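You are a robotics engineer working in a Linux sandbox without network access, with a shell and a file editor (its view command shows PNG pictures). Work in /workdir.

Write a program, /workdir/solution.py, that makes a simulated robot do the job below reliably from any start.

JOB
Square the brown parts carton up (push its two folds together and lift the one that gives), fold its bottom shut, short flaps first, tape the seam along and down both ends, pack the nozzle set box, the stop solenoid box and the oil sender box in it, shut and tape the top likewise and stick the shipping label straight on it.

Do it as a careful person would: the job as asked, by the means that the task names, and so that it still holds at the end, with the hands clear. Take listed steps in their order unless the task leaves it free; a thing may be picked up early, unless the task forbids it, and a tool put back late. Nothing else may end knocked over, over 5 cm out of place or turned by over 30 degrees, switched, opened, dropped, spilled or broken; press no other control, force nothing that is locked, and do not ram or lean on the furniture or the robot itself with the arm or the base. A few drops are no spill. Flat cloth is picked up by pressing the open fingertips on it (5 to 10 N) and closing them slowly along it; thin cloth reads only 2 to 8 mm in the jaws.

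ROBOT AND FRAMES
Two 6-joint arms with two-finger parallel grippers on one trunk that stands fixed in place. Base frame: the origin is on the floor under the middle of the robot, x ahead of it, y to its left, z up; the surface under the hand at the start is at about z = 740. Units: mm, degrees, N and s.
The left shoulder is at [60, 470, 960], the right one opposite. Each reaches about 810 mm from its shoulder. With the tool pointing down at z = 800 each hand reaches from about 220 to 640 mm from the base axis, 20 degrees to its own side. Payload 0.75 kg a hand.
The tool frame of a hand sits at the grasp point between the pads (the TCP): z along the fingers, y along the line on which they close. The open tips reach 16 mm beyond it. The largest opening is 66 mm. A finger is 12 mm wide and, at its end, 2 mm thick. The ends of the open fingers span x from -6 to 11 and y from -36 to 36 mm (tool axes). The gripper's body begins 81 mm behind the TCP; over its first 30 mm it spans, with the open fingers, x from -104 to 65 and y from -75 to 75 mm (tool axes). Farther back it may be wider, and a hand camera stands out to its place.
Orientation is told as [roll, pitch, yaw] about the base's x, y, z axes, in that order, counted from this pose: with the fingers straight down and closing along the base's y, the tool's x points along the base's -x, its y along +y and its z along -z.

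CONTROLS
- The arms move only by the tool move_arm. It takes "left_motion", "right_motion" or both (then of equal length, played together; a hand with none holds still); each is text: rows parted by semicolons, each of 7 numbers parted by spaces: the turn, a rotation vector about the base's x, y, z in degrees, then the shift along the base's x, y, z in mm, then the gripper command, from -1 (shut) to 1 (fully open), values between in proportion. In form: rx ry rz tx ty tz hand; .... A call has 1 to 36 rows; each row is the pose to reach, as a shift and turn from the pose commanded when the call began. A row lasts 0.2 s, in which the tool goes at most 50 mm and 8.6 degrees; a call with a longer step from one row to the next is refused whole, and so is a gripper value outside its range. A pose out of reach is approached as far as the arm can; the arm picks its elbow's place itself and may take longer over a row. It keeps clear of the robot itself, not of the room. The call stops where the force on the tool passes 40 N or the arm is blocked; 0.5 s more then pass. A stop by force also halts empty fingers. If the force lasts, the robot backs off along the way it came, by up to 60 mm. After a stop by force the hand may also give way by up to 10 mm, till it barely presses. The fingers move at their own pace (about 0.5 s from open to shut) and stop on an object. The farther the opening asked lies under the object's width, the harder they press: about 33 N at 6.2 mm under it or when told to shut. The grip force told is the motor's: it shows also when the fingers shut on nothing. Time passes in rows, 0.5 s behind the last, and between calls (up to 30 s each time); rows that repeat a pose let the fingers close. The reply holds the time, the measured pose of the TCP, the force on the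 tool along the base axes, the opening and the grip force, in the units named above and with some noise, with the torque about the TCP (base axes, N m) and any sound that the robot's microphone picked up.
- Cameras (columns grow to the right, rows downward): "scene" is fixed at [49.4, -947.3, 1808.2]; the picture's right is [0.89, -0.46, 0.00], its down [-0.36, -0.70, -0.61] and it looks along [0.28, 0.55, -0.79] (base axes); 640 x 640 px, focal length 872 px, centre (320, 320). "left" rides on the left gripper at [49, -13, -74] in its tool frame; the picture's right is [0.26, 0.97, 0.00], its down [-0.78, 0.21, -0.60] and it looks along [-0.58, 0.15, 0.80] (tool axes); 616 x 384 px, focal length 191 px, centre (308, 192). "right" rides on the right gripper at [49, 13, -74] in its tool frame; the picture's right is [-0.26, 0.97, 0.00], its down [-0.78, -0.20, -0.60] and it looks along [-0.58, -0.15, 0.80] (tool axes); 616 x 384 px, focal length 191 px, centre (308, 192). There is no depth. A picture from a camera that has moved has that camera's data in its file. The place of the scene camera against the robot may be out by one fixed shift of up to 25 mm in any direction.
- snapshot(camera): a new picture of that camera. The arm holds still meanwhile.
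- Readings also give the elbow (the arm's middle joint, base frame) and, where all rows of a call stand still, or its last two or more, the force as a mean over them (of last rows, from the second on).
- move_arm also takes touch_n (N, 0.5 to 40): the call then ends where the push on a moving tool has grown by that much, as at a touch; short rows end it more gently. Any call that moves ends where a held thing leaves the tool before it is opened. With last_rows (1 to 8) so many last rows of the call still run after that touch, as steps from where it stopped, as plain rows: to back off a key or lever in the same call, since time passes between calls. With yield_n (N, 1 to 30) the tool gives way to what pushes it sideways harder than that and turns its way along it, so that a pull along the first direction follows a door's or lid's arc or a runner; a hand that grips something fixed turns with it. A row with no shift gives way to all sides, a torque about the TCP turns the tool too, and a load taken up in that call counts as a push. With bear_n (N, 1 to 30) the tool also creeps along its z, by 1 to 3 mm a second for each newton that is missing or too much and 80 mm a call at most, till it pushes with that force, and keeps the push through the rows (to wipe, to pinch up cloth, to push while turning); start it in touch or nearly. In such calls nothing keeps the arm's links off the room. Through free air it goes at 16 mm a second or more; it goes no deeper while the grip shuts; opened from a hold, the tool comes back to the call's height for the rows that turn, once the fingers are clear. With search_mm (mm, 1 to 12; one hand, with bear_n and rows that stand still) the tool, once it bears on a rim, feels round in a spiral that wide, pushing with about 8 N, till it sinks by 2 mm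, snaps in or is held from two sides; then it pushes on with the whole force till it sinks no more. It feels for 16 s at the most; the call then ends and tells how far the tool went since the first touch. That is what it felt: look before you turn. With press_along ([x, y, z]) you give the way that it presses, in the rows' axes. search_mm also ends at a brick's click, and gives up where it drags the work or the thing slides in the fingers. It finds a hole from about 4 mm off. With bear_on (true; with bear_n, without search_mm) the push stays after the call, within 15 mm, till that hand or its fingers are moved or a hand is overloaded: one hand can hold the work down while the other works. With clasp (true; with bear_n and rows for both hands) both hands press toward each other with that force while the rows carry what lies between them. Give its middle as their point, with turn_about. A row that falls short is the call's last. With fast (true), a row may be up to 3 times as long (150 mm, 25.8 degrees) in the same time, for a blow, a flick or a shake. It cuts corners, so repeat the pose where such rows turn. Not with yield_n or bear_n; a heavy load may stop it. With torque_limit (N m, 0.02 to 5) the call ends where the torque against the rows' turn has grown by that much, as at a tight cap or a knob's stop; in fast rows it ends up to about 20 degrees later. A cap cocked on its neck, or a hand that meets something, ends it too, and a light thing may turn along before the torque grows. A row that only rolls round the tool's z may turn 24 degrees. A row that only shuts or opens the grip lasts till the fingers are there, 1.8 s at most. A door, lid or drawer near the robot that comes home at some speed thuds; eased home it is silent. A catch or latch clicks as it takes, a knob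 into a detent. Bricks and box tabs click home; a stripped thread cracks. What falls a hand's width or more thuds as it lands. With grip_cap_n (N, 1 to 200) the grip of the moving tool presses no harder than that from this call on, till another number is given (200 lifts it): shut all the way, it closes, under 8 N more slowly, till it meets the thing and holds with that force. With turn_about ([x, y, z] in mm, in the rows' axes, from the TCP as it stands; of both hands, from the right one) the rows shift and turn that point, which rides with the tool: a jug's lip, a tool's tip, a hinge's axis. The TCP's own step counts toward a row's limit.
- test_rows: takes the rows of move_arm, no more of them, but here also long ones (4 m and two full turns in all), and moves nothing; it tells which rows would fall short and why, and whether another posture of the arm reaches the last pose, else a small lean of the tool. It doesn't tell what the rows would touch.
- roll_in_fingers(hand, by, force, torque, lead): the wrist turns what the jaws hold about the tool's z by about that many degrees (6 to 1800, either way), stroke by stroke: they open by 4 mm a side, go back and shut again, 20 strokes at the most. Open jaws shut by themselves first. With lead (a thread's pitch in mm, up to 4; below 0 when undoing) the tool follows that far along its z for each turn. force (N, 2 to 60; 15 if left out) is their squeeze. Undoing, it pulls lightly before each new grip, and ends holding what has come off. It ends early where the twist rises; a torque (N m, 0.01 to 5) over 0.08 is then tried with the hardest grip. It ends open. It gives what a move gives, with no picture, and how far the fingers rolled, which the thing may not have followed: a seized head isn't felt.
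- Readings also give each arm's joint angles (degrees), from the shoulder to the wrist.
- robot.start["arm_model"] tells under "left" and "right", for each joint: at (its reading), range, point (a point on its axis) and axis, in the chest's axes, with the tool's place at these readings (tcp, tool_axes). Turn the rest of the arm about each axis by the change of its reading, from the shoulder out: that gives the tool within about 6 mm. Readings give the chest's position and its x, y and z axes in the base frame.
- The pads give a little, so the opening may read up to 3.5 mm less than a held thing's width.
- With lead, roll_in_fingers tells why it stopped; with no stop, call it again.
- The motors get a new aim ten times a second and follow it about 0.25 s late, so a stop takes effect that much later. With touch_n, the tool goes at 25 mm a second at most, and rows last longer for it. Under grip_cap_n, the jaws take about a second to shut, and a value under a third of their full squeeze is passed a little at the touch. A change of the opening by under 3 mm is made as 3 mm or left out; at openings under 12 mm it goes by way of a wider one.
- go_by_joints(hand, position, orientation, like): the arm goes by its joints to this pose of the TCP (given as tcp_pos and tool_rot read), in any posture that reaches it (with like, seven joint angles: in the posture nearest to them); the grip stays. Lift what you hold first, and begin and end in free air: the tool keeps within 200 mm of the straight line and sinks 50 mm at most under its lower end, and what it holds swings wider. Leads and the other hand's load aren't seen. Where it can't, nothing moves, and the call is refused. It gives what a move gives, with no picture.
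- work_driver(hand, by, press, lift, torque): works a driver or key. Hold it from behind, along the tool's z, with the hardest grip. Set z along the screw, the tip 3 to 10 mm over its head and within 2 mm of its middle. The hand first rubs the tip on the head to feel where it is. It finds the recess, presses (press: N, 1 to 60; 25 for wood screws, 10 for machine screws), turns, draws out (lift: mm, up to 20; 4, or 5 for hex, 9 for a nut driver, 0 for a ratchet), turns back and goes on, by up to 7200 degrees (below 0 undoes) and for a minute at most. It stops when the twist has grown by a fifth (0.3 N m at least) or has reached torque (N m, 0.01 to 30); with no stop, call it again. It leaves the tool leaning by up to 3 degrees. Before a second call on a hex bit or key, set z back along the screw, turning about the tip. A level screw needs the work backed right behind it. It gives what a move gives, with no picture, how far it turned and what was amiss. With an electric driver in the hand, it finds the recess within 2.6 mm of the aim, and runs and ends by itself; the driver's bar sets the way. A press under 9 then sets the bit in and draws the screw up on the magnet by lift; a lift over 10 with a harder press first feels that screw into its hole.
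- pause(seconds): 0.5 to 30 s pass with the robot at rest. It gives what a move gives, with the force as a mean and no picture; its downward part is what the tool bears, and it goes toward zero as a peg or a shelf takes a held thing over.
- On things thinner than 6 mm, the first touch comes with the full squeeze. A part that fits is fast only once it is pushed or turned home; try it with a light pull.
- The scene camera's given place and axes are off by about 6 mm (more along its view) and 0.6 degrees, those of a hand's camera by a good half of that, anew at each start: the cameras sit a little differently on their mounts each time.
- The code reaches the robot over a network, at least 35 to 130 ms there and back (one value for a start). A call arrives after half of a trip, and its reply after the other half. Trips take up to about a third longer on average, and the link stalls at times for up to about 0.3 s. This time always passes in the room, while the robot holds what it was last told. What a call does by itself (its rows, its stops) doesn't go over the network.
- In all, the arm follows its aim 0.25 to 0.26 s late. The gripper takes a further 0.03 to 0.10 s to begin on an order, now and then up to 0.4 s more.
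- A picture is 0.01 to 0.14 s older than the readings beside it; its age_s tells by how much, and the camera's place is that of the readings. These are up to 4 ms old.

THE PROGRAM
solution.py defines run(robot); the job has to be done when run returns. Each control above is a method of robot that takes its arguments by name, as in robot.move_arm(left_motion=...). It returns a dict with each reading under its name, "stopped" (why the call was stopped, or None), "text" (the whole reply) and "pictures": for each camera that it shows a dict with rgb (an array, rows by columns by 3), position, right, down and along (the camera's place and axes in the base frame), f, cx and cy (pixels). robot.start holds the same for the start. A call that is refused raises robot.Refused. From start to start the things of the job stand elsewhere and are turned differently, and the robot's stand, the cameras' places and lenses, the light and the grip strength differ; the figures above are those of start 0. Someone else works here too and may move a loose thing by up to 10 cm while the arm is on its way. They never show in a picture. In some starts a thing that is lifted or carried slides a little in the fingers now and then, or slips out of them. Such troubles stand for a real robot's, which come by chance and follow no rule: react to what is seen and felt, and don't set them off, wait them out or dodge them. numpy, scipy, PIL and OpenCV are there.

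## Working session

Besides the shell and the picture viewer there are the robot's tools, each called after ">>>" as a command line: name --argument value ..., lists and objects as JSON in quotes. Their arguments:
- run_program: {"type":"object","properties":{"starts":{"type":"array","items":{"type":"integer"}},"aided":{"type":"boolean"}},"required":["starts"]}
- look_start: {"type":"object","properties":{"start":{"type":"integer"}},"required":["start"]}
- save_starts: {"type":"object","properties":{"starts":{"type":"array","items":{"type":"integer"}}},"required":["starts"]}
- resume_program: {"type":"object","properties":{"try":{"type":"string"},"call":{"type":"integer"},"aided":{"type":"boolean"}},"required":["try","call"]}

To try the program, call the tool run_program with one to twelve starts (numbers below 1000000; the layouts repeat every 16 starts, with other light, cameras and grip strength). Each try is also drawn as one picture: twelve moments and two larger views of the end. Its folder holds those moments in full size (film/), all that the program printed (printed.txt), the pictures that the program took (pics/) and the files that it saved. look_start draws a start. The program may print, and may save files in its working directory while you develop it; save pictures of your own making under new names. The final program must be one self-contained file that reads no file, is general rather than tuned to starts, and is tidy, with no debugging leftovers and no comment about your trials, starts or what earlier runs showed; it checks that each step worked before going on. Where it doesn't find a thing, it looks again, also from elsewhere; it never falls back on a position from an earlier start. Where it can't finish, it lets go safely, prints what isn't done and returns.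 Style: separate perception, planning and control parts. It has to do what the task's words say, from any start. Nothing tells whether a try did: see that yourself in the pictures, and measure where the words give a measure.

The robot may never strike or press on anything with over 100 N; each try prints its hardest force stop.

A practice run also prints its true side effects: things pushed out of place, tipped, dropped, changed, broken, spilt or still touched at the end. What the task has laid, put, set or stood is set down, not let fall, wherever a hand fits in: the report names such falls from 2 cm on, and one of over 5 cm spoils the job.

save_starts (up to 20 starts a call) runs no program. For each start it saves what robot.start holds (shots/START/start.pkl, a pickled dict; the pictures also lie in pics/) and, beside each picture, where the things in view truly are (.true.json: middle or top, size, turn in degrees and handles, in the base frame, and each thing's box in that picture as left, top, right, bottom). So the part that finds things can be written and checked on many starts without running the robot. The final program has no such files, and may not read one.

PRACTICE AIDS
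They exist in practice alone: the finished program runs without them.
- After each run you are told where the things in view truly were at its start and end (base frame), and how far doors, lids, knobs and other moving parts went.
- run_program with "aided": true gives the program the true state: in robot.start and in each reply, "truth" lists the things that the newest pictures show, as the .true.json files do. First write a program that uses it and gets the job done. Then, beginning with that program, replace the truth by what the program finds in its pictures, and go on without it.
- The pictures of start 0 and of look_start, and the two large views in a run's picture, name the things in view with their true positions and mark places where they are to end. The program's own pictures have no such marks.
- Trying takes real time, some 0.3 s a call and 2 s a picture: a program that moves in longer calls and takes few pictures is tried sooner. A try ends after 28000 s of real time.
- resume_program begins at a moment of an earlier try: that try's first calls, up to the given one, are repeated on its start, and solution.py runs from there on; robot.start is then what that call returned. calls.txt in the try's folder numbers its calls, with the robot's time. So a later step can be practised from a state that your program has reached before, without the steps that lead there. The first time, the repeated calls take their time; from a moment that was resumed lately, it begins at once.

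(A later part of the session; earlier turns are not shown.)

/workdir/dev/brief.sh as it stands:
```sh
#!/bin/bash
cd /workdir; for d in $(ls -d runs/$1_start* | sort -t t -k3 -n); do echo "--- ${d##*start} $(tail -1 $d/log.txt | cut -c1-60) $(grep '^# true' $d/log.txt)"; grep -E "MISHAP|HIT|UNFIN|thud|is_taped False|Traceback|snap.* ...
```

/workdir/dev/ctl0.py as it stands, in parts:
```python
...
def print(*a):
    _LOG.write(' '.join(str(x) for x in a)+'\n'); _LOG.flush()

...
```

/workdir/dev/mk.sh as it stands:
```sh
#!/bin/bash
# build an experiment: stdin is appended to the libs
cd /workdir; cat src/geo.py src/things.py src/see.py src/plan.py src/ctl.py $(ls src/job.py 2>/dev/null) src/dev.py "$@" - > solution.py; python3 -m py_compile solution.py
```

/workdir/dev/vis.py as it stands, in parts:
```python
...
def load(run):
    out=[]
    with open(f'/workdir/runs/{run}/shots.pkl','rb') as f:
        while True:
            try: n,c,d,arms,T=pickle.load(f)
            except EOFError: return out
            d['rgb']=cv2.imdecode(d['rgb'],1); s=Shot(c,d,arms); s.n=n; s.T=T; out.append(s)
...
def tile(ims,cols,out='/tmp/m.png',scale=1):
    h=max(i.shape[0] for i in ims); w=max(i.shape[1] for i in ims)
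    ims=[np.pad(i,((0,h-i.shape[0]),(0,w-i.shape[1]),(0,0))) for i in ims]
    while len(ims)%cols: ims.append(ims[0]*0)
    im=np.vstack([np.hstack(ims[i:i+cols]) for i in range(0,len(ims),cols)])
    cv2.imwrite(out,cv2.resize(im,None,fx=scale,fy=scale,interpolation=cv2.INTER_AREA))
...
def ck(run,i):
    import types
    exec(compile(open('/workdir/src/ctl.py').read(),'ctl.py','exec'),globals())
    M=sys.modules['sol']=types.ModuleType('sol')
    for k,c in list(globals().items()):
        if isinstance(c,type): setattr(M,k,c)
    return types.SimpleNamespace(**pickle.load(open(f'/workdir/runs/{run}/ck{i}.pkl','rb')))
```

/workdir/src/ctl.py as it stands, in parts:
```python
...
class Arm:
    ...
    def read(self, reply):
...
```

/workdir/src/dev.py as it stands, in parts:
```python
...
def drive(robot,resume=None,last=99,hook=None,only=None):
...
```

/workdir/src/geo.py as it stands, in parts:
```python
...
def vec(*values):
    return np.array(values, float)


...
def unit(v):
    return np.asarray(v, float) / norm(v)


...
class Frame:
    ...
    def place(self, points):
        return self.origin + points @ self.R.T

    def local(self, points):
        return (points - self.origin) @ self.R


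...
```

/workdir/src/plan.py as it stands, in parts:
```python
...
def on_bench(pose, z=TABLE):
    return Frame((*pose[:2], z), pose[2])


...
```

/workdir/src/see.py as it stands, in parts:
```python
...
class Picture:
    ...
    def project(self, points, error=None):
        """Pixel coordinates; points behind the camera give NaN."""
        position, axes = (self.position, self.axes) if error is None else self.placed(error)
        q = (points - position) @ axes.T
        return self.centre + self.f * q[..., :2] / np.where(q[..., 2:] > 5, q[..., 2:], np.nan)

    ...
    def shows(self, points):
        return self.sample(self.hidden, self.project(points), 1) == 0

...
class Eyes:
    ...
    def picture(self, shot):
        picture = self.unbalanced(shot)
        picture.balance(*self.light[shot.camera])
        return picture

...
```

>>> resume_program --try "166_start163" --call 583 --aided true

```text
start 163: the program ran to its end; ended at 1068 s after 47 calls; force stops 0; side effects: none; picture: runs/174_start163/film.png
truly, at the start (base frame, mm): brown parts carton middle [437.0, -37.0, 742.0], turned -67.0 degrees; nozzle set box middle [332.0, 293.0, 756.0], turned 116.0 degrees; brown parts carton inside top [396.0, -55.0, 813.0], turned -67.0 degrees; stop solenoid box middle [436.0, 280.0, 762.0], turned -118.0 degrees; oil sender box middle [577.0, 84.0, 760.0], turned 177.0 degrees; shipping label middle [570.0, 246.0, 815.0], turned -113.0 degrees; brown parts carton left bottom flap middle [349.0, -43.0, 748.0], turned to 0.0 degrees (shut 90.0, open 0.0); brown parts carton front bottom flap middle [357.0, -72.0, 742.0], turned to 0.0 degrees (shut 90.0, open 0.0); brown parts carton back bottom flap middle [413.0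, -200.0, 751.0], turned to 0.0 degrees (shut 90.0, open 0.0); brown parts carton left wall middle [425.0, -10.0, 748.0], turned to 2.0 degrees (shut 90.0, open 0.0); brown parts carton back wall middle [492.0, -166.0, 751.0], turned to 178.0 degrees (shut 90.0, open 0.0); brown parts carton left top flap middle [500.0, 23.0, 748.0], turned to 0.0 degrees (shut 90.0, open 0.0); brown parts carton front top flap middle [516.0, -3.0, 742.0], turned to 0.0 degrees (shut 90.0, open 0.0); label feeder middle [601.0, 233.0, 777.0], turned -113.0 degrees; brown parts carton back top flap middle [571.0, -131.0, 751.0], turned to 0.0 degrees (shut 90.0, open 0.0); blue tape gun middle [439.0, -383.0, 769.0], turned -1.0 degrees
truly, at the end (base frame, mm): brown parts carton middle [393.0, -3.0, 792.0], turned -20.0 degrees; shipping label middle [570.0, 246.0, 815.0], turned -113.0 degrees; blue tape gun middle [474.0, -384.0, 769.0], turned -7.0 degrees; brown parts carton back top flap middle [359.0, -106.0, 843.0], turned to 90.1 degrees (shut 90.0, open 0.0); brown parts carton right top flap middle [432.0, -95.0, 839.0], turned to 90.0 degrees (shut 90.0, open 0.0); brown parts carton right wall middle [465.0, -106.0, 792.0], turned to 88.8 degrees (shut 90.0, open 0.0); brown parts carton front top flap middle [381.0, -37.0, 843.0], turned to 90.3 degrees (shut 90.0, open 0.0); brown parts carton left top flap middle [308.0, -48.0, 839.0], turned to 90.0 degrees (shut 90.0, open 0.0); label feeder middle [601.0, 233.0, 777.0], turned -113.0 degrees; brown parts carton left wall middle [274.0, -36.0, 792.0], turned to 88.8 degrees (shut 90.0, open 0.0)
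truly, parts that move: brown parts carton left bottom flap turns from 90 (shut) to 0 (open) degrees: 0 at the start, 0 to 0 on the way, 0 at the end; brown parts carton front bottom flap turns from 90 (shut) to 0 (open) degrees: 0 at the start, 0 to 90.1 on the way, 90 at the end; brown parts carton back bottom flap turns from 90 (shut) to 0 (open) degrees: 0 at the start, 0 to 0 on the way, 0 at the end; brown parts carton left wall turns from 90 (shut) to 0 (open) degrees: 2 at the start, 2 to 88.8 on the way, 88.8 at the end; brown parts carton back wall turns from 90 (shut) to 0 (open) degrees: 178 at the start, 91.2 to 178 on the way, 91.2 at the end; brown parts carton left top flap turns from 90 (shut) to 0 (open) degrees: 0 at the start, 0 to 90 on the way, 90 at the end; brown parts carton front top flap turns from 90 (shut) to 0 (open) degrees: 0 at the start, 0 to 90.3 on the way, 90.3 at the end; brown parts carton back top flap turns from 90 (shut) to 0 (open) degrees: 0 at the start, 0 to 90.3 on the way, 90.1 at the end
```

```bash
cd /workdir; cat runs/174_start163/log.txt | cut -c1-220
```

```text
== ck14 @486 t=963.8 f
#490 press l lag14 depth14 F20
  SND#492 rip, snap, rip, snap, rip
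  ROLL 78,-12 lag -9,2 > 123,-3,-25l0s-0 RSRSR
  SND#494 rip, rip
  ROLL 65,-3 lag -3,-15 > 60,-1,11l4s0 RR
  SND#496 rip, rip
  ROLL 25,-3 lag -2,-16 > 17,-2,12l5s1 RR
#500 press l lag14 depth14 F18
  STOP#502 None ["right hand out of reach, approached as far as the arm can: row 3 (row 3: the arm can't take that pose from this posture; short by 16.0 mm and 5.0 degrees)"]
  BYJOINTS#504 67,-8,136,30,-15,93 err 3,3,-5 None
after turn roller 23,18,19 l-50 s-19 67,-8,136,30,-15,93
  SND#507 rip, rip, rip, rip, rip
  ROLL -92,-19 lag -1,-11 > -61,6,9l-59s1 RRRRR
  SND#509 rip
  ROLL -127,-8 lag 2,-3 > -132,6,-21l-52s-0 R
  SND#513 rip
#514 press r lag10 depth23 F9
  ROLL -94,-23 lag 8,-1 > -110,6,-40l-50s-1 
  SND#517 snap
  ROLL -135,-44 lag 2,6 > -148,-3,-60l-17s1 S
  STOP#524 None ['right hand out of reach, approached as far as the arm can: row 3 (row 3: joint 6 at its end (1 is at the shoulder); short by 14.0 mm and 5.0 degrees)']
  IKWARN#524 right [  62.  -18.  130. -117.   -7.  238.] 296
  STOP#525 None ['right hand out of reach, approached as far as the arm can: row 1 (row 1: joint 6 at its end (1 is at the shoulder); short by 15.0 mm and 6.0 degrees)']
  DIP r 64,-19,133,-57,-3,173 > 12,-20,114,46,65,110 1064/1036/1098 carry_gun
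== ck15 @533 t=1068.1 END
```

```bash
cd /workdir; dev/mk.sh <<'EOF'
def run(robot): drive(robot)
EOF
```

```text
(no output)
```

>>> run_program --starts '[181,176,177,183,185,187]' --aided true

```text
start 181: the program ran to its end; ended at 1279 s after 737 calls; force stops 0; side effects: none; picture: runs/175_start181/film.png
truly, at the start (base frame, mm): brown parts carton middle [382.0, -45.0, 742.0], turned -88.0 degrees; nozzle set box middle [345.0, 104.0, 756.0], turned -179.0 degrees; brown parts carton inside top [338.0, -46.0, 813.0], turned -88.0 degrees; stop solenoid box middle [615.0, 76.0, 762.0], turned -102.0 degrees; oil sender box middle [302.0, 340.0, 760.0], turned 41.0 degrees; shipping label middle [485.0, 245.0, 815.0], turned -80.0 degrees; brown parts carton left bottom flap middle [299.0, -18.0, 748.0], turned to 0.0 degrees (shut 90.0, open 0.0); brown parts carton front bottom flap middle [296.0, -48.0, 742.0], turned to 0.0 degrees (shut 90.0, open 0.0); brown parts carton left wall middle [381.0, -15.0, 748.0], turned to 2.0 degrees (shut 90.0, open 0.0); label feeder middle [517.0, 250.0, 777.0], turned -80.0 degrees; brown parts carton back bottom flap middle [301.0, -188.0, 751.0], turned to 0.0 degrees (shut 90.0, open 0.0); brown parts carton back wall middle [388.0, -185.0, 751.0], turned to 178.0 degrees (shut 90.0, open 0.0); brown parts carton right bottom flap middle [306.0, -218.0, 744.0], turned to -0.0 degrees (shut 90.0, open 0.0); brown parts carton left top flap middle [464.0, -12.0, 748.0], turned to 0.0 degrees (shut 90.0, open 0.0); brown parts carton right wall middle [389.0, -215.0, 744.0], turned to 2.0 degrees (shut 90.0, open 0.0); brown parts carton front top flap middle [469.0, -42.0,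 742.0], turned to 0.0 degrees (shut 90.0, open 0.0)
truly, at the end (base frame, mm): brown parts carton middle [381.0, 0.0, 792.0], turned -18.0 degrees; shipping label middle [372.0, -37.0, 845.0], turned -109.0 degrees; blue tape gun middle [454.0, -392.0, 769.0], turned -4.0 degrees; label feeder middle [517.0, 250.0, 777.0], turned -80.0 degrees; brown parts carton back top flap middle [352.0, -104.0, 843.0], turned to 89.9 degrees (shut 90.0, open 0.0); brown parts carton back wall middle [341.0, -138.0, 792.0], turned to 92.3 degrees (shut 90.0, open 0.0); brown parts carton right top flap middle [424.0, -91.0, 839.0], turned to 90.0 degrees (shut 90.0, open 0.0); brown parts carton left top flap middle [299.0, -47.0, 839.0], turned to 90.0 degrees (shut 90.0, open 0.0); brown parts carton right wall middle [458.0, -101.0, 792.0], turned to 87.7 degrees (shut 90.0, open 0.0); brown parts carton front top flap middle [370.0, -34.0, 843.0], turned to 90.3 degrees (shut 90.0, open 0.0); brown parts carton left wall middle [265.0, -37.0, 792.0], turned to 87.7 degrees (shut 90.0, open 0.0)
truly, parts that move: brown parts carton left bottom flap turns from 90 (shut) to 0 (open) degrees: 0 at the start, 0 to 172 on the way, 89.8 at the end; brown parts carton front bottom flap turns from 90 (shut) to 0 (open) degrees: 0 at the start, -0.8 to 90.6 on the way, 90.1 at the end; brown parts carton left wall turns from 90 (shut) to 0 (open) degrees: 2 at the start, 2 to 135 on the way, 87.7 at the end; brown parts carton back bottom flap turns from 90 (shut) to 0 (open) degrees: 0 at the start, -1.5 to 90.6 on the way, 90.1 at the end; brown parts carton back wall turns from 90 (shut) to 0 (open) degrees: 178 at the start, 45 to 178 on the way, 92.3 at the end; brown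 parts carton right bottom flap turns from 90 (shut) to 0 (open) degrees: -0 at the start, -0 to 172 on the way, 89.8 at the end; brown parts carton left top flap turns from 90 (shut) to 0 (open) degrees: 0 at the start, 0 to 131.1 on the way, 90 at the end; brown parts carton right wall turns from 90 (shut) to 0 (open) degrees: 2 at the start, 2 to 92.7 on the way, 87.7 at the end

start 176: the program ran to its end; ended at 980 s after 597 calls; force stops 0; side effects: none; picture: runs/175_start176/film.png
truly, at the start (base frame, mm): brown parts carton middle [366.0, -256.0, 742.0], turned -79.0 degrees; nozzle set box middle [282.0, 13.0, 756.0], turned -82.0 degrees; brown parts carton inside top [322.0, -265.0, 813.0], turned -79.0 degrees; stop solenoid box middle [376.0, 9.0, 762.0], turned -95.0 degrees; oil sender box middle [370.0, 155.0, 760.0], turned -25.0 degrees; shipping label middle [541.0, 13.0, 815.0], turned -116.0 degrees; brown parts carton back wall middle [392.0, -394.0, 751.0], turned to 178.0 degrees (shut 90.0, open 0.0); brown parts carton back bottom flap middle [307.0, -410.0, 751.0], turned to 0.0 degrees (shut 90.0, open 0.0); brown parts carton right wall middle [397.0, -424.0, 744.0], turned to 2.0 degrees (shut 90.0, open 0.0); brown parts carton back top flap middle [477.0, -378.0, 751.0], turned to 0.0 degrees (shut 90.0, open 0.0); brown parts carton right bottom flap middle [316.0, -439.0, 744.0], turned to -0.0 degrees (shut 90.0, open 0.0); brown parts carton right top flap middle [478.0, -408.0, 744.0], turned to -0.0 degrees (shut 90.0, open 0.0); brown parts carton left wall middle [360.0, -227.0, 748.0], turned to 2.0 degrees (shut 90.0, open 0.0); brown parts carton front bottom flap middle [281.0, -272.0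, 742.0], turned to 0.0 degrees (shut 90.0, open 0.0); brown parts carton front top flap middle [451.0, -240.0, 742.0], turned to 0.0 degrees (shut 90.0, open 0.0); brown parts carton left bottom flap middle [279.0, -242.0, 748.0], turned to 0.0 degrees (shut 90.0, open 0.0)
truly, at the end (base frame, mm): brown parts carton middle [383.0, -19.0, 792.0], turned -20.0 degrees; shipping label middle [370.0, -56.0, 845.0], turned -110.0 degrees; brown parts carton back top flap middle [349.0, -121.0, 843.0], turned to 89.9 degrees (shut 90.0, open 0.0); brown parts carton back wall middle [336.0, -155.0, 792.0], turned to 91.5 degrees (shut 90.0, open 0.0); brown parts carton right top flap middle [421.0, -111.0, 839.0], turned to 90.0 degrees (shut 90.0, open 0.0); blue tape gun middle [465.0, -587.0, 769.0], turned -3.0 degrees; brown parts carton left top flap middle [298.0, -63.0, 839.0], turned to 90.0 degrees (shut 90.0, open 0.0); brown parts carton right wall middle [455.0, -122.0, 792.0], turned to 88.5 degrees (shut 90.0, open 0.0); brown parts carton front top flap middle [370.0, -52.0, 843.0], turned to 90.4 degrees (shut 90.0, open 0.0); brown parts carton left wall middle [264.0, -52.0, 792.0], turned to 88.5 degrees (shut 90.0, open 0.0)
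truly, parts that move: brown parts carton back wall turns from 90 (shut) to 0 (open) degrees: 178 at the start, 45 to 178 on the way, 91.5 at the end; brown parts carton back bottom flap turns from 90 (shut) to 0 (open) degrees: 0 at the start, 0 to 90.5 on the way, 90 at the end; brown parts carton right wall turns from 90 (shut) to 0 (open) degrees: 2 at the start, 2 to 135 on the way, 88.5 at the end; brown parts carton back top flap turns from 90 (shut) to 0 (open) degrees: 0 at the start, -112.3 to 90.3 on the way, 89.9 at the end; brown parts carton right bottom flap turns from 90 (shut) to 0 (open) degrees: -0 at the start, -0 to 172 on the way, 89.7 at the end; brown parts carton right top flap turns from 90 (shut) to 0 (open) degrees: -0 at the start, -0 to 130.1 on the way, 90 at the end; brown parts carton left wall turns from 90 (shut) to 0 (open) degrees: 2 at the start, 2 to 135 on the way, 88.5 at the end; brown parts carton front bottom flap turns from 90 (shut) to 0 (open) degrees: 0 at the start, 0 to 90.6 on the way, 90.1 at the end

start 177: the program ran to its end; ended at 769 s after 504 calls; force stops 0; side effects: none; picture: runs/175_start177/film.png
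truly, at the start (base frame, mm): brown parts carton middle [470.0, -94.0, 742.0], turned -68.0 degrees; nozzle set box middle [361.0, 281.0, 756.0], turned -170.0 degrees; brown parts carton inside top [429.0, -111.0, 813.0], turned -68.0 degrees; stop solenoid box middle [346.0, 110.0, 762.0], turned -40.0 degrees; oil sender box middle [544.0, 86.0, 760.0], turned -159.0 degrees; shipping label middle [517.0, 198.0, 815.0], turned -91.0 degrees; brown parts carton left bottom flap middle [382.0, -97.0, 748.0], turned to 0.0 degrees (shut 90.0, open 0.0); brown parts carton front bottom flap middle [390.0, -127.0, 742.0], turned to 0.0 degrees (shut 90.0, open 0.0); brown parts carton left wall middle [459.0, -66.0, 748.0], turned to 2.0 degrees (shut 90.0, open 0.0); brown parts carton back bottom flap middle [443.0, -256.0, 751.0], turned to 0.0 degrees (shut 90.0, open 0.0); label feeder middle [550.0, 197.0, 777.0], turned -91.0 degrees; brown parts carton left top flap middle [535.0, -35.0, 748.0], turned to 0.0 degrees (shut 90.0, open 0.0); brown parts carton back wall middle [523.0, -223.0, 751.0], turned to 178.0 degrees (shut 90.0, open 0.0); brown parts carton right bottom flap middle [458.0, -283.0, 744.0], turned to -0.0 degrees (shut 90.0, open 0.0); brown parts carton front top flap middle [550.0, -61.0, 742.0], turned to 0.0 degrees (shut 90.0, open 0.0); brown parts carton right wall middle [535.0, -251.0, 744.0], turned to 2.0 degrees (shut 90.0, open 0.0)
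truly, at the end (base frame, mm): brown parts carton middle [376.0, 5.0, 792.0], turned -18.0 degrees; shipping label middle [517.0, 198.0, 815.0], turned -91.0 degrees; blue tape gun middle [468.0, -545.0, 786.0], turned 14.0 degrees; label feeder middle [550.0, 197.0, 777.0], turned -91.0 degrees; brown parts carton front top flap middle [368.0, -17.0, 870.0], turned to 41.8 degrees (shut 90.0, open 0.0); brown parts carton left top flap middle [294.0, -42.0, 840.0], turned to 88.4 degrees (shut 90.0, open 0.0); brown parts carton back top flap middle [345.0, -113.0, 871.0], turned to 37.8 degrees (shut 90.0, open 0.0); brown parts carton left wall middle [260.0, -33.0, 792.0], turned to 87.3 degrees (shut 90.0, open 0.0); brown parts carton back wall middle [338.0, -133.0, 792.0], turned to 92.7 degrees (shut 90.0, open 0.0); brown parts carton right top flap middle [419.0, -86.0, 840.0], turned to 88.3 degrees (shut 90.0, open 0.0)
truly, parts that move: brown parts carton left bottom flap turns from 90 (shut) to 0 (open) degrees: 0 at the start, 0 to 172 on the way, 89.7 at the end; brown parts carton front bottom flap turns from 90 (shut) to 0 (open) degrees: 0 at the start, -0.2 to 90.5 on the way, 90.1 at the end; brown parts carton left wall turns from 90 (shut) to 0 (open) degrees: 2 at the start, 2 to 135 on the way, 87.3 at the end; brown parts carton back bottom flap turns from 90 (shut) to 0 (open) degrees: 0 at the start, -0.1 to 90.4 on the way, 90 at the end; brown parts carton left top flap turns from 90 (shut) to 0 (open) degrees: 0 at the start, 0 to 130.2 on the way, 88.4 at the end; brown parts carton back wall turns from 90 (shut) to 0 (open) degrees: 178 at the start, 45 to 178 on the way, 92.7 at the end; brown parts carton right bottom flap turns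 from 90 (shut) to 0 (open) degrees: -0 at the start, -0 to 172 on the way, 89.7 at the end; brown parts carton front top flap turns from 90 (shut) to 0 (open) degrees: 0 at the start, -119.2 to 90.6 on the way, 41.8 at the end

start 183: the program ran to its end; ended at 956 s after 572 calls; force stops 0; side effects: none; picture: runs/175_start183/film.png
truly, at the start (base frame, mm): brown parts carton middle [354.0, -90.0, 742.0], turned -110.0 degrees; nozzle set box middle [349.0, 327.0, 756.0], turned -24.0 degrees; brown parts carton inside top [312.0, -75.0, 813.0], turned -110.0 degrees; stop solenoid box middle [309.0, 153.0, 762.0], turned -165.0 degrees; oil sender box middle [450.0, 103.0, 760.0], turned -131.0 degrees; shipping label middle [478.0, 259.0, 815.0], turned -107.0 degrees; brown parts carton left wall middle [365.0, -62.0, 748.0], turned to 2.0 degrees (shut 90.0, open 0.0); brown parts carton left bottom flap middle [287.0, -34.0, 748.0], turned to 0.0 degrees (shut 90.0, open 0.0); brown parts carton front bottom flap middle [273.0, -61.0, 742.0], turned to 0.0 degrees (shut 90.0, open 0.0); brown parts carton left top flap middle [442.0, -89.0, 748.0], turned to 0.0 degrees (shut 90.0, open 0.0); brown parts carton front top flap middle [436.0, -119.0, 742.0], turned to 0.0 degrees (shut 90.0, open 0.0); brown parts carton back wall middle [307.0, -222.0, 751.0], turned to 178.0 degrees (shut 90.0, open 0.0); brown parts carton back bottom flap middle [226.0, -193.0, 751.0], turned to 0.0 degrees (shut 90.0, open 0.0); brown parts carton back top flap middle [389.0, -251.0, 751.0], turned to 0.0 degrees (shut 90.0, open 0.0); label feeder middle [510.0, 249.0, 777.0], turned -107.0 degrees; brown parts carton right wall middle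 [297.0, -250.0, 744.0], turned to 2.0 degrees (shut 90.0, open 0.0)
truly, at the end (base frame, mm): brown parts carton middle [381.0, 2.0, 792.0], turned -18.0 degrees; shipping label middle [372.0, -36.0, 845.0], turned -108.0 degrees; blue tape gun middle [448.0, -388.0, 769.0], turned 21.0 degrees; label feeder middle [510.0, 249.0, 777.0], turned -107.0 degrees; brown parts carton back top flap middle [350.0, -101.0, 843.0], turned to 89.9 degrees (shut 90.0, open 0.0); brown parts carton back wall middle [339.0, -135.0, 792.0], turned to 91.6 degrees (shut 90.0, open 0.0); brown parts carton right top flap middle [423.0, -88.0, 839.0], turned to 90.0 degrees (shut 90.0, open 0.0); brown parts carton front top flap middle [370.0, -32.0, 843.0], turned to 90.3 degrees (shut 90.0, open 0.0); brown parts carton right wall middle [457.0, -98.0, 792.0], turned to 88.4 degrees (shut 90.0, open 0.0); brown parts carton left wall middle [263.0, -35.0, 792.0], turned to 88.4 degrees (shut 90.0, open 0.0)
truly, parts that move: brown parts carton left wall turns from 90 (shut) to 0 (open) degrees: 2 at the start, 2 to 135 on the way, 88.4 at the end; brown parts carton left bottom flap turns from 90 (shut) to 0 (open) degrees: 0 at the start, 0 to 172 on the way, 89.7 at the end; brown parts carton front bottom flap turns from 90 (shut) to 0 (open) degrees: 0 at the start, -1.5 to 90.7 on the way, 90.1 at the end; brown parts carton left top flap turns from 90 (shut) to 0 (open) degrees: 0 at the start, 0 to 136.2 on the way, 90 at the end; brown parts carton front top flap turns from 90 (shut) to 0 (open) degrees: 0 at the start, -115.1 to 90.8 on the way, 90.3 at the end; brown parts carton back wall turns from 90 (shut) to 0 (open) degrees: 178 at the start, 45 to 178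 on the way, 91.6 at the end; brown parts carton back bottom flap turns from 90 (shut) to 0 (open) degrees: 0 at the start, -1.5 to 90.3 on the way, 90 at the end; brown parts carton back top flap turns from 90 (shut) to 0 (open) degrees: 0 at the start, -115 to 90.3 on the way, 89.9 at the end

start 185: the program ran to its end; ended at 928 s after 567 calls; force stops 0; side effects: none; picture: runs/175_start185/film.png
truly, at the start (base frame, mm): brown parts carton middle [313.0, -139.0, 742.0], turned -71.0 degrees; nozzle set box middle [322.0, 168.0, 756.0], turned -15.0 degrees; brown parts carton inside top [271.0, -153.0, 813.0], turned -71.0 degrees; stop solenoid box middle [381.0, 261.0, 762.0], turned -81.0 degrees; oil sender box middle [416.0, 75.0, 760.0], turned -97.0 degrees; shipping label middle [530.0, 179.0, 815.0], turned -70.0 degrees; brown parts carton back wall middle [359.0, -271.0, 751.0], turned to 178.0 degrees (shut 90.0, open 0.0); brown parts carton back top flap middle [440.0, -243.0, 751.0], turned to 0.0 degrees (shut 90.0, open 0.0); brown parts carton front top flap middle [395.0, -111.0, 742.0], turned to 0.0 degrees (shut 90.0, open 0.0); brown parts carton left top flap middle [381.0, -84.0, 748.0], turned to 0.0 degrees (shut 90.0, open 0.0); brown parts carton left wall middle [303.0, -111.0, 748.0], turned to 2.0 degrees (shut 90.0, open 0.0); brown parts carton back bottom flap middle [277.0, -299.0, 751.0], turned to 0.0 degrees (shut 90.0, open 0.0); brown parts carton front bottom flap middle [232.0, -167.0, 742.0], turned to 0.0 degrees (shut 90.0, open 0.0); brown parts carton left bottom flap middle [225.0, -137.0, 748.0], turned to 0.0 degrees (shut 90.0, open 0.0); label feeder middle [561.0, 190.0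, 777.0], turned -70.0 degrees; blue tape gun middle [473.0, -486.0, 769.0], turned -13.0 degrees
truly, at the end (base frame, mm): brown parts carton middle [394.0, 4.0, 792.0], turned -23.0 degrees; shipping label middle [381.0, -31.0, 845.0], turned -112.0 degrees; blue tape gun middle [493.0, -493.0, 769.0], turned -17.0 degrees; brown parts carton back top flap middle [356.0, -97.0, 843.0], turned to 89.9 degrees (shut 90.0, open 0.0); brown parts carton back wall middle [342.0, -130.0, 792.0], turned to 91.8 degrees (shut 90.0, open 0.0); brown parts carton right top flap middle [428.0, -90.0, 839.0], turned to 90.0 degrees (shut 90.0, open 0.0); label feeder middle [561.0, 190.0, 777.0], turned -70.0 degrees; brown parts carton left top flap middle [308.0, -36.0, 839.0], turned to 90.0 degrees (shut 90.0, open 0.0); brown parts carton front top flap middle [380.0, -29.0, 843.0], turned to 90.3 degrees (shut 90.0, open 0.0); brown parts carton right wall middle [462.0, -103.0, 792.0], turned to 88.2 degrees (shut 90.0, open 0.0); brown parts carton left wall middle [274.0, -23.0, 792.0], turned to 88.2 degrees (shut 90.0, open 0.0)
truly, parts that move: brown parts carton back wall turns from 90 (shut) to 0 (open) degrees: 178 at the start, 45 to 178 on the way, 91.8 at the end; brown parts carton back top flap turns from 90 (shut) to 0 (open) degrees: 0 at the start, -116.3 to 90.3 on the way, 89.9 at the end; brown parts carton front top flap turns from 90 (shut) to 0 (open) degrees: 0 at the start, -117.4 to 90.8 on the way, 90.3 at the end; brown parts carton left top flap turns from 90 (shut) to 0 (open) degrees: 0 at the start, 0 to 132.8 on the way, 90 at the end; brown parts carton left wall turns from 90 (shut) to 0 (open) degrees: 2 at the start, 2 to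 135 on the way, 88.2 at the end; brown parts carton back bottom flap turns from 90 (shut) to 0 (open) degrees: 0 at the start, 0 to 90.6 on the way, 90 at the end; brown parts carton front bottom flap turns from 90 (shut) to 0 (open) degrees: 0 at the start, 0 to 90.7 on the way, 90 at the end; brown parts carton left bottom flap turns from 90 (shut) to 0 (open) degrees: 0 at the start, 0 to 172 on the way, 89.8 at the end

start 187: the program ran to its end; ended at 1063 s after 641 calls; force stops 0; side effects: none; picture: runs/175_start187/film.png
truly, at the start (base frame, mm): brown parts carton middle [395.0, -170.0, 742.0], turned -96.0 degrees; nozzle set box middle [367.0, 68.0, 756.0], turned 111.0 degrees; brown parts carton inside top [350.0, -165.0, 813.0], turned -96.0 degrees; stop solenoid box middle [570.0, -69.0, 762.0], turned -94.0 degrees; oil sender box middle [401.0, 187.0, 760.0], turned -180.0 degrees; shipping label middle [493.0, 116.0, 815.0], turned -82.0 degrees; label feeder middle [526.0, 120.0, 777.0], turned -82.0 degrees; brown parts carton back bottom flap middle [294.0, -300.0, 751.0], turned to 0.0 degrees (shut 90.0, open 0.0); brown parts carton back wall middle [380.0, -309.0, 751.0], turned to 178.0 degrees (shut 90.0, open 0.0); brown parts carton front bottom flap middle [309.0, -161.0, 742.0], turned to 0.0 degrees (shut 90.0, open 0.0); brown parts carton left bottom flap middle [316.0, -132.0, 748.0], turned to 0.0 degrees (shut 90.0, open 0.0); brown parts carton right bottom flap middle [295.0, -331.0, 744.0], turned to -0.0 degrees (shut 90.0, open 0.0); brown parts carton left wall middle [398.0, -140.0, 748.0], turned to 2.0 degrees (shut 90.0, open 0.0); brown parts carton right wall middle [377.0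, -339.0, 744.0], turned to 2.0 degrees (shut 90.0, open 0.0); brown parts carton back top flap middle [466.0, -318.0, 751.0], turned to 0.0 degrees (shut 90.0, open 0.0); brown parts carton front top flap middle [481.0, -179.0, 742.0], turned to 0.0 degrees (shut 90.0, open 0.0)
truly, at the end (base frame, mm): shipping label middle [380.0, -38.0, 845.0], turned -112.0 degrees; brown parts carton back top flap middle [353.0, -104.0, 843.0], turned to 89.9 degrees (shut 90.0, open 0.0); brown parts carton back wall middle [340.0, -138.0, 792.0], turned to 91.9 degrees (shut 90.0, open 0.0); blue tape gun middle [426.0, -621.0, 769.0], turned -2.0 degrees; label feeder middle [526.0, 120.0, 777.0], turned -82.0 degrees; brown parts carton left top flap middle [303.0, -45.0, 839.0], turned to 90.0 degrees (shut 90.0, open 0.0); brown parts carton right wall middle [459.0, -107.0, 792.0], turned to 88.1 degrees (shut 90.0, open 0.0); brown parts carton back bottom flap middle [353.0, -104.0, 742.0], turned to 90.0 degrees (shut 90.0, open 0.0); brown parts carton front top flap middle [375.0, -36.0, 843.0], turned to 90.4 degrees (shut 90.0, open 0.0); brown parts carton left wall middle [269.0, -33.0, 792.0], turned to 88.1 degrees (shut 90.0, open 0.0)
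truly, parts that move: brown parts carton back bottom flap turns from 90 (shut) to 0 (open) degrees: 0 at the start, 0 to 90.7 on the way, 90 at the end; brown parts carton back wall turns from 90 (shut) to 0 (open) degrees: 178 at the start, 45 to 178 on the way, 91.9 at the end; brown parts carton front bottom flap turns from 90 (shut) to 0 (open) degrees: 0 at the start, 0 to 90.7 on the way, 90.1 at the end; brown parts carton left bottom flap turns from 90 (shut) to 0 (open) degrees: 0 at the start, 0 to 172 on the way, 89.8 at the end; brown parts carton right bottom flap turns from 90 (shut) to 0 (open) degrees: -0 at the start, -0 to 172 on the way, 89.8 at the end; brown parts carton left wall turns from 90 (shut) to 0 (open) degrees: 2 at the start, 2 to 135 on the way, 88.1 at the end; brown parts carton right wall turns from 90 (shut) to 0 (open) degrees: 2 at the start, 2 to 135 on the way, 88.1 at the end; brown parts carton back top flap turns from 90 (shut) to 0 (open) degrees: 0 at the start, -115.5 to 90.3 on the way, 89.9 at the end
```

```bash
cd /workdir; dev/brief.sh 175
```

```text
--- 176 == ck17 @597 t=979.6 END # true -4,32,0 y0 t0
--- 177 UNFINISHED the tape gun is nowhere to be seen 
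  STOP#201 stopped in row 20 (right hand): the held thing left the tool; the comm []
  MISHAP#202 the right hand doesn't hold what it should < carry_gun:2023 check_grip:1823
  MISHAP#202 the right hand doesn't hold what it should < put_gun_down:2457 check_grip:1823
  STOP#390 stopped in row 11 (right hand): the held thing left the tool; the comm []
  STOP#426 stopped in row 4 (right hand): the held thing left the tool; the comma []
  MISHAP#427 the right hand doesn't hold what it should < carry_gun:2023 check_grip:1823
  MISHAP#427 the right hand doesn't hold what it should < lay_gun:2039 check_grip:1823
UNFINISHED the tape gun is nowhere to be seen
--- 181 == ck17 @737 t=1278.5 END # true -1,34,0 y-1 t0
#245 is_taped False 
#336 is_taped False 
  STOP#551 stopped in row 14 (right hand): the held thing left the tool; the comm []
--- 183 == ck17 @572 t=956.2 END # true -2,33,0 y-0 t0
  STOP#388 stopped in row 6 (right hand): the held thing left the tool; the comma []
--- 185 == ck17 @567 t=928.4 END # true 2,34,0 y1 t0
  MISHAP#306 the left hand doesn't hold what it should < take_box:1960 check_grip:1823
  STOP#383 stopped in row 8 (right hand): the held thing left the tool; the comma []
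  STOP#398 stopped in row 4 (right hand): the held thing left the tool; the comma []
--- 187 == ck17 @641 t=1062.8 END # true 1,37,0 y-1 t0
  MISHAP#86 the carton has been moved < slide_flat_carton:2108 confirm:1906
#502 is_taped False 
```

```bash
cd /workdir; awk '/== ck14/,0' runs/175_start177/log.txt | cut -c1-200; sed -n '/#19[0-9]/,/#21[0-9] /p' runs/175_start177/log.txt | head -12 | cut -c1-200; python3 - <<'EOF'
exec(open('/workdir/dev/vis.py').read())
S=load('175_start177')
last=None
for s in S:
    g=s.T.get('blue tape gun')
    if g and s.n>420:
        k=(g['centre'],g['yaw'],g['tilt'],g.get('handles'))
        if k!=last: print(s.n,k)
        last=k
ims=[s for s in S if s.n>427][:3]
tile([s.rgb[:,:,::-1] if hasattr(s,'rgb') else s.data['rgb'][:,:,::-1] for s in ims],3)
EOF
```

```text
== ck14 @411 t=680.5 tape_seam
#415 locate tape 507,-519,342 err 3,-4,0
#419 glance tape right 507,-519,342 err 3,-4,-0
  STOP#426 stopped in row 4 (right hand): the held thing left the tool; the comma []
  MISHAP#427 the right hand doesn't hold what it should < carry_gun:2023 check_grip:1823
  MISHAP#427 the right hand doesn't hold what it should < lay_gun:2039 check_grip:1823
UNFINISHED the tape gun is nowhere to be seen
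  SND#190 snap
  STOP#201 stopped in row 20 (right hand): the held thing left the tool; the comm []
  MISHAP#202 the right hand doesn't hold what it should < carry_gun:2023 check_grip:1823
  MISHAP#202 the right hand doesn't hold what it should < put_gun_down:2457 check_grip:1823
#211 locate tape 459,-362,309,1 err 5,-3,-0
433 ([468.0, -545.0, 786.0], 14.0, 90, [[379.0, -566.0, 758.0]])
```

View /tmp/m.png

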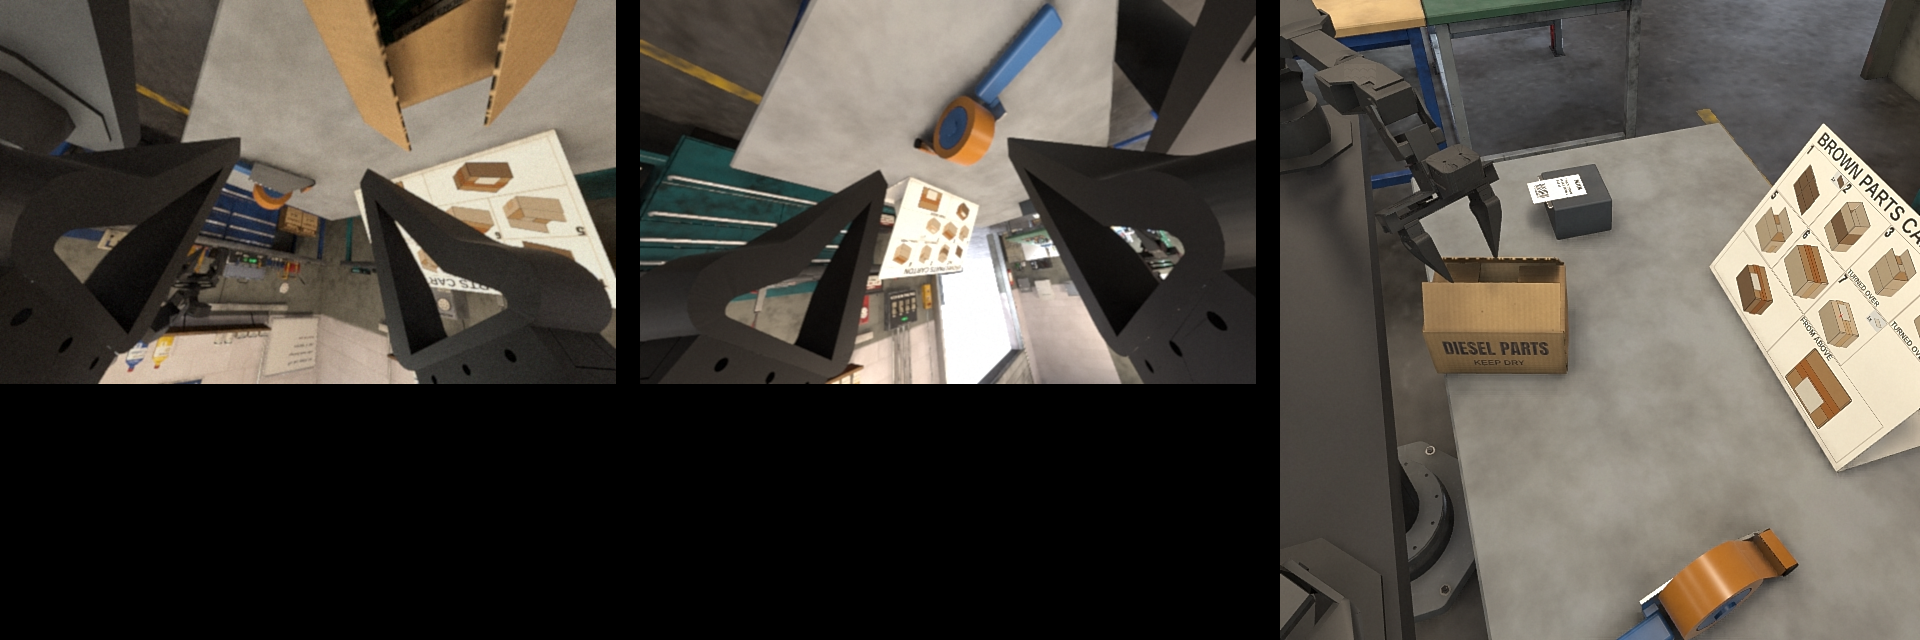

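```bash
cd /workdir; sed -n 76,106p src/things.py; grep -n "^def scan" -A 34 src/see.py; grep -n "^def find_gun" -A 16 src/see.py; grep -n "^def sure" -A 8 src/see.py;  grep -n "^def best_fit" -A 6 src/see.py; grep -n "^def placed" -A 12 src/things.py; grep -n "^FINDERS" -A 4 src/see.py; python3 - <<'EOF'
exec(open('/workdir/dev/vis.py').read())
S=load('160_start128')
last=None
for s in S:
    g=s.T.get('blue tape gun')
    if g and s.n>476:
        k=(g['centre'],g['yaw'],g['tilt'],g.get('handles'))
        if k!=last: print(s.n,k)
        last=k
print([s.n for s in S if s.n>476][:12])
EOF
```

```text
    colour, length, width, height = BOXES[name]
    parts = [(colour, block((-length / 2, length / 2), (-width / 2, width / 2), (0, height)))]
    return lambda v: on_table(parts, *v, TABLE)


GUN_PARTS = [("blue", block((-153, -23), (-30, -5), (-15, 15))),
             ("card", rod(GUN_ROLL - 24 * Z, GUN_ROLL + 24 * Z, 54.5, 20)),
             ("card", np.array([(x, y, z) for x, y in ((85, 31), (84, 30), (130, -57)) for z in (-24, 24)], float))]
GUN_PLATE = np.array([(x, y, z) for x, y in ((-39, -34), (142, -52), (147, -45), (70, 26), (-39, 22))
                      for z in (-29, -26)], float)


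def gun_model(v):
    return on_table(GUN_PARTS, *v, GUN_LEVEL)


def upturned_gun_model(v):
    """Fallen with its side plate on top, it rests on its roll and its handle."""
    over = turn(Y, -4) @ turn(X, 180)
    return on_table([(colour, placed(solid, 0, over)) for colour, solid in GUN_PARTS + [(None, GUN_PLATE)]], *v, GUN_LEVEL - 2)


def gun_in_hand(slip):
    """The gun's origin and axes in the tool's frame. It hangs with its handle against the camera's stalk."""
    axes = from_rotvec(slip[3:]) @ (turn(Y, -38) @ TOOL_DOWN).T
    return slip[:3] - axes @ GUN_GRIP - TIP * Z, axes


def held_gun_model(slip):
    return [(colour, placed(solid, *gun_in_hand(slip))) for colour, solid in GUN_PARTS + [(None, GUN_PLATE)]]

249:def scan(pictures, patches, yaws, area=WORKTOP):
250-    """The pose (x, y, yaw) at which patches (colour, z, weight, x range, y range) fit best, and its score."""
251-    views = {key: plan_view(pictures, *key, area) for key in {patch[:2] for patch in patches}}
252-    half = int(max(np.abs(patch[3:]).max() for patch in patches) * 1.42 / CELL) + 1
253-    best = -np.inf, None
254-    for yaw in yaws:
255-        score = 0
256-        for colour, z, weight, xs, ys in patches:
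257-            corners = placed(block(xs, ys, (0,)), 0, turn(Z, yaw))[[0, 1, 3, 2], :2] / CELL + half
258-            kernel = cv2.fillConvexPoly(np.zeros((2 * half + 1,) * 2, np.float32), pixel(corners), 1, shift=4)
259-            score = score + weight * cv2.filter2D(views[colour, z], -1, kernel / kernel.sum(),
260-                                                  borderType=cv2.BORDER_CONSTANT)
261-        row, column = np.unravel_index(np.argmax(score), score.shape)
262-        if score[row, column] > best[0]:
263-            best = float(score[row, column]), vec(area[0][0] + column * CELL, area[1][0] + row * CELL, yaw)
264-    return best[::-1]
265-
266-
267-def rectangle(colour, z, xs, ys, margin):
268-    """Patches that score 1 for a rectangle of a colour with none of it around."""
269-    wider = (xs[0] - margin, xs[1] + margin), (ys[0] - margin, ys[1] + margin)
270-    ratio = np.ptp(wider[0]) * np.ptp(wider[1]) / (np.ptp(xs) * np.ptp(ys))
271-    return [(colour, z, 1 + 0.5 / (ratio - 1), xs, ys), (colour, z, -0.5 * ratio / (ratio - 1), *wider)]
272-
273-
274-def around(point, reach):
275-    return (point[0] - reach, point[0] + reach), (point[1] - reach, point[1] + reach)
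276-
277-
278-def search(model, guesses, steps, pictures, colour="card"):
279-    """The parameters near some guess at which a model's silhouette covers most of a colour and least else.
280-
281-    A pixel of another colour counts double, since one of the right colour may belong to something behind."""
282-    pixel_areas = [float(norm(picture.position - (*guesses[0][:2], TABLE)) / picture.f) ** 2 for picture in pictures]
283-    gains = [(3 * picture.mask(colour) - 2) * (1 - picture.hidden) * area for picture, area in zip(pictures, pixel_areas)]
338:def find_gun(pictures, area=WORKTOP):
339-    patches = [("blue", GUN_LEVEL, 0.4, (-148, -28), (-28, -7)), ("blue", GUN_LEVEL + 26, 0.3, (14, 60), (-16, 30)),
340-               ("card", GUN_LEVEL + 12, 0.4, (-15, 89), (-45, 59))]
341-    pose, score = scan(pictures, patches, range(0, 360, 8), area)
342-    return sure(Fit(gun_model, pose, (30, 30, 15), pictures)) if score > 0.45 else None
343-
344-
345-def find_upturned_gun(pictures, area=WORKTOP):
346-    patches = [("blue", GUN_LEVEL, 0.5, (-148, -50), (7, 28)), ("card", GUN_LEVEL, 0.5, (0, 80), (-58, -30))]
347-    pose, score = scan(pictures, patches, range(0, 360, 8), area)
348-    return sure(Fit(upturned_gun_model, pose, (30, 30, 15), pictures), 0.55) if score > 0.45 else None
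349-
350-
351:def find_gun_either_way(pictures, area=WORKTOP):
352-    """The gun's pose and its side: 1 for the right way up, -1 for upside down."""
353-    for side, finder in ((1, find_gun), (-1, find_upturned_gun)):
354-        pose = finder(pictures, area)
355-        if pose is not None:
356-            return vec(*pose, side)
357-    return None
358-
359-
360-def find_label(pictures, area=WORKTOP):
361-    """The label on its feeder, which faces the robot's side of the table."""
362-    patches = [("white", LABEL_LEVEL, 1.0, (-50, 50), (-31, 31))]
363-    patches += [("white", LABEL_LEVEL, -0.33, xs, ys)
364-                for xs, ys in (((-15, 88), (35, 56)), ((-15, 88), (-56, -35)), ((55, 88), (-35, 35)))]
365-    pose, score = scan(pictures, patches, range(-80, 81, 10), area)
366-    return sure(Fit(label_model(LABEL_LEVEL), pose, (15, 15, 10), pictures), 0.45) if score > 0.35 else None
367-
302:def sure(fit, agreement=0.6, sigma=(4, 4, 5)):
303-    """The fitted parameters, or None unless the pictures bear them out and pin them down."""
304-    return fit.values if fit.agreement > agreement and (fit.sigma[:3] < sigma).all() else None
305-
306-
307-def spot_flat_carton(pictures, area=WORKTOP):
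308-    return scan(pictures, rectangle("card", TABLE + 9, (-99, 241), (-120, 120), 30), range(-180, 0, 6), area)[0]
309-
310-
298:def best_fit(model, guesses, spread, pictures):
299-    return max((Fit(model, guess, spread, pictures) for guess in guesses), key=lambda fit: sum(fit.matched))
300-
301-
302-def sure(fit, agreement=0.6, sigma=(4, 4, 5)):
303-    """The fitted parameters, or None unless the pictures bear them out and pin them down."""
304-    return fit.values if fit.agreement > agreement and (fit.sigma[:3] < sigma).all() else None
31:def placed(solid, origin, R):
32-    return origin + solid @ R.T
33-
34-
35-def on_table(parts, x, y, yaw, z=0.0):
36-    R = turn(Z, yaw)
37-    return [(colour, placed(solid, vec(x, y, z), R)) for colour, solid in parts]
38-
39-
40-def filled(solids):
41-    """Points spread through convex solids."""
42-    clouds = []
43-    for solid in solids:
432:FINDERS = {CARTON: find_flat_carton, GUN: find_gun, LABEL: find_label,
433-           **{name: functools.partial(find_box, name) for name in BOXES}}
434-MODELS = {CARTON: flat_carton, GUN: gun_model, LABEL: label_model(LABEL_LEVEL),
435-          **{name: box_model(name) for name in BOXES}}
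436-
482 ([551.0, -349.0, 801.0], 151.0, 90, [[633.0, -394.0, 816.0]])
[482, 483, 484, 486, 487, 488, 490, 491, 492, 494, 495, 496]
```

```bash
cd /workdir; for s in 181 187; do echo "-- $s"; grep -n -E "find_held_gun|is_taped|press r|SND.*snap|sees_standing|== ck(5|6|14|15)" runs/175_start$s/log.txt | awk '/ck5|ck14/{p=1} /ck6|ck15/{p=0} p' | cut -d: -f2- | cut -c1-120; done
```

```text
-- 181
== ck5 @159 t=257.7 tape_seam
#187 find_held_gun 2,4,5,-2,6,1 
#207 press r lag10 depth25 F8
  SND#209 snap
#234 sees_standing 356,-61,-23,82,106,90,103 true 356,-62,-24 b90 f91 l98 r98 w88
#245 is_taped False 
#274 find_held_gun -1,3,2,0,3,-0 
#294 press r lag10 depth15 F5
#298 press r lag10 depth13 F6
  SND#301 snap
#325 sees_standing 358,-64,-23,83,105,91,88 true 358,-65,-24 b90 f91 l98 r98 w88
#336 is_taped False 
#364 find_held_gun -1,4,1,0,2,-1 
#383 press r lag10 depth26 F9
  SND#385 snap
#410 sees_standing 360,-66,-23,117,107,90,87 true 360,-66,-24 b90 f91 l98 r98 w88
#415 is_taped True 
== ck14 @571 t=1015.9 tape_seam
#595 find_held_gun -0,3,4,-0,3,-1 
#614 press r lag10 depth25 F7
  SND#616 snap
#640 sees_standing 362,-70,-18,84,106,88,120 true 361,-69,-16 b90 f90 l90 r90 w88
#651 is_taped True 
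-- 187
== ck5 @182 t=273.2 tape_seam
#210 find_held_gun 5,2,2,-2,-5,-1 
#229 press r lag10 depth18 F10
  SND#231 snap
#256 sees_standing 355,-63,-25,107,90,111,120 true 355,-63,-27 b90 f91 l100 r100 w88
#261 is_taped True 
== ck14 @423 t=697.8 tape_seam
#447 find_held_gun 1,3,1,-2,-5,-0 
#465 press r lag10 depth13 F9
  SND#467 snap
#491 sees_standing 361,-72,-20,104,84,110,89 true 360,-70,-19 b90 f90 l90 r90 w88
#502 is_taped False 
#529 find_held_gun 3,3,3,-2,-4,0 
#547 press r lag10 depth16 F9
  SND#549 snap
#573 sees_standing 364,-75,-20,82,104,118,89 true 362,-73,-19 b90 f90 l90 r90 w88
#578 is_taped True 
```

```bash
cd /workdir; cat > dev/tape_view.py <<'EOF'
exec(open('/workdir/dev/vis.py').read())
def unrolled(P,m,face):
    if face==0: u,v=np.meshgrid(np.linspace(-104,104,312),np.linspace(80,-80,240)); pts=np.stack([u.ravel(),v.ravel(),0*u.ravel()],1); n=Z
    else:
        u,v=np.meshgrid(np.linspace(0,80,120)[::face],np.linspace(80,-80,240)); pts=np.stack([np.full(u.size,face*104.),v.ravel(),-u.ravel()],1); n=face*X
    q=unit(m.local(P.position)-pts.mean(0))@n
    px=P.project(m.place(pts))
    return q*P.shows(m.place(pts)).mean(),cv2.remap(P.rgb[:,:,::-1].clip(0,255).astype(np.uint8),px[:,0].reshape(u.shape).astype(np.float32),px[:,1].reshape(u.shape).astype(np.float32),cv2.INTER_CUBIC)
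def strip(run,S,k,n,st,top):
    w=ck(run,k); m=on_bench(st,top); Ps=[w.eyes.picture(s) for s in S if n-11<s.n<=n]
    return np.hstack([max((unrolled(P,m,f) for P in Ps),key=lambda o:o[0])[1] for f in (-1,0,1)])
EOF
python3 - <<'EOF'
exec(open('/workdir/dev/tape_view.py').read())
S=load('175_start181'); ims=[strip('175_start181',S,5,n,vec(*st),914) for n,st in ((245,(356,-61,-23)),(336,(358,-64,-23)),(415,(360,-66,-23)))]
S=load('175_start187'); ims+=[strip('175_start187',S,14,n,vec(*st),844.5) for n,st in ((502,(361,-72,-20)),(578,(364,-75,-20)))]
tile(ims,2)
EOF
awk '/== ck5/,/== ck6/' runs/175_start181/log.txt | grep -E "SND|press|held" | cut -c1-60 | tr '\n' ';' | sed 's/  */ /g'; echo;  awk '/== ck14/,/== ck15/' runs/175_start187/log.txt | grep -E "SND|press|held" | cut -c1-60 | tr '\n' ';'| sed 's/  */ /g'
```

```text
#187 find_held_gun 2,4,5,-2,6,1 ;#191 press l lag14 depth14 F18; SND#193 rip; SND#194 rip, rip; SND#195 rip;#198 press l lag14 depth14 F14; SND#202 rip, rip, rip; SND#203 rip;#207 press r lag10 depth25 F8; SND#209 snap;#274 find_held_gun -1,3,2,0,3,-0 ;#278 press l lag14 depth14 F18; SND#280 rip; SND#281 rip, rip; SND#282 rip;#285 press l lag14 depth14 F18; SND#289 rip, rip; SND#290 rip;#294 press r lag10 depth15 F5; SND#295 rip;#298 press r lag10 depth13 F6; SND#301 snap;#364 find_held_gun -1,4,1,0,2,-1 ;#368 press l lag14 depth14 F18; SND#370 rip; SND#371 rip, rip; SND#372 rip; SND#374 rip;#375 press l lag14 depth14 F16; SND#379 rip, rip, rip; SND#380 rip;#383 press r lag10 depth26 F9; SND#384 rip; SND#385 snap;
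#447 find_held_gun 1,3,1,-2,-5,-0 ;#451 press l lag14 depth14 F19; SND#453 rip, rip; SND#454 rip, rip, rip; SND#455 rip;#458 press l lag14 depth14 F16; SND#462 rip, rip, rip, rip, rip; SND#463 rip, rip;#465 press r lag10 depth13 F9; SND#467 snap;#529 find_held_gun 3,3,3,-2,-4,0 ;#533 press l lag14 depth14 F18; SND#535 rip, rip; SND#536 rip, rip, rip; SND#537 rip;#540 press l lag14 depth14 F16; SND#544 rip, rip, rip, rip, rip; SND#545 rip;#547 press r lag10 depth16 F9; SND#548 rip; SND#549 snap;Traceback (most recent call last):
  File "<stdin>", line 2, in <module>
  File "<string>", line 11, in strip
  File "<string>", line 11, in <genexpr>
  File "<string>", line 8, in unrolled
  File "see.py", line 76, in shows
  File "see.py", line 72, in sample
cv2.error: OpenCV(4.12.0) /io/opencv/modules/imgproc/src/imgwarp.cpp:1713: error: (-215:Assertion failed) dst.cols < SHRT_MAX && dst.rows < SHRT_MAX && src.cols < SHRT_MAX && src.rows < SHRT_MAX in function 'remap'
```

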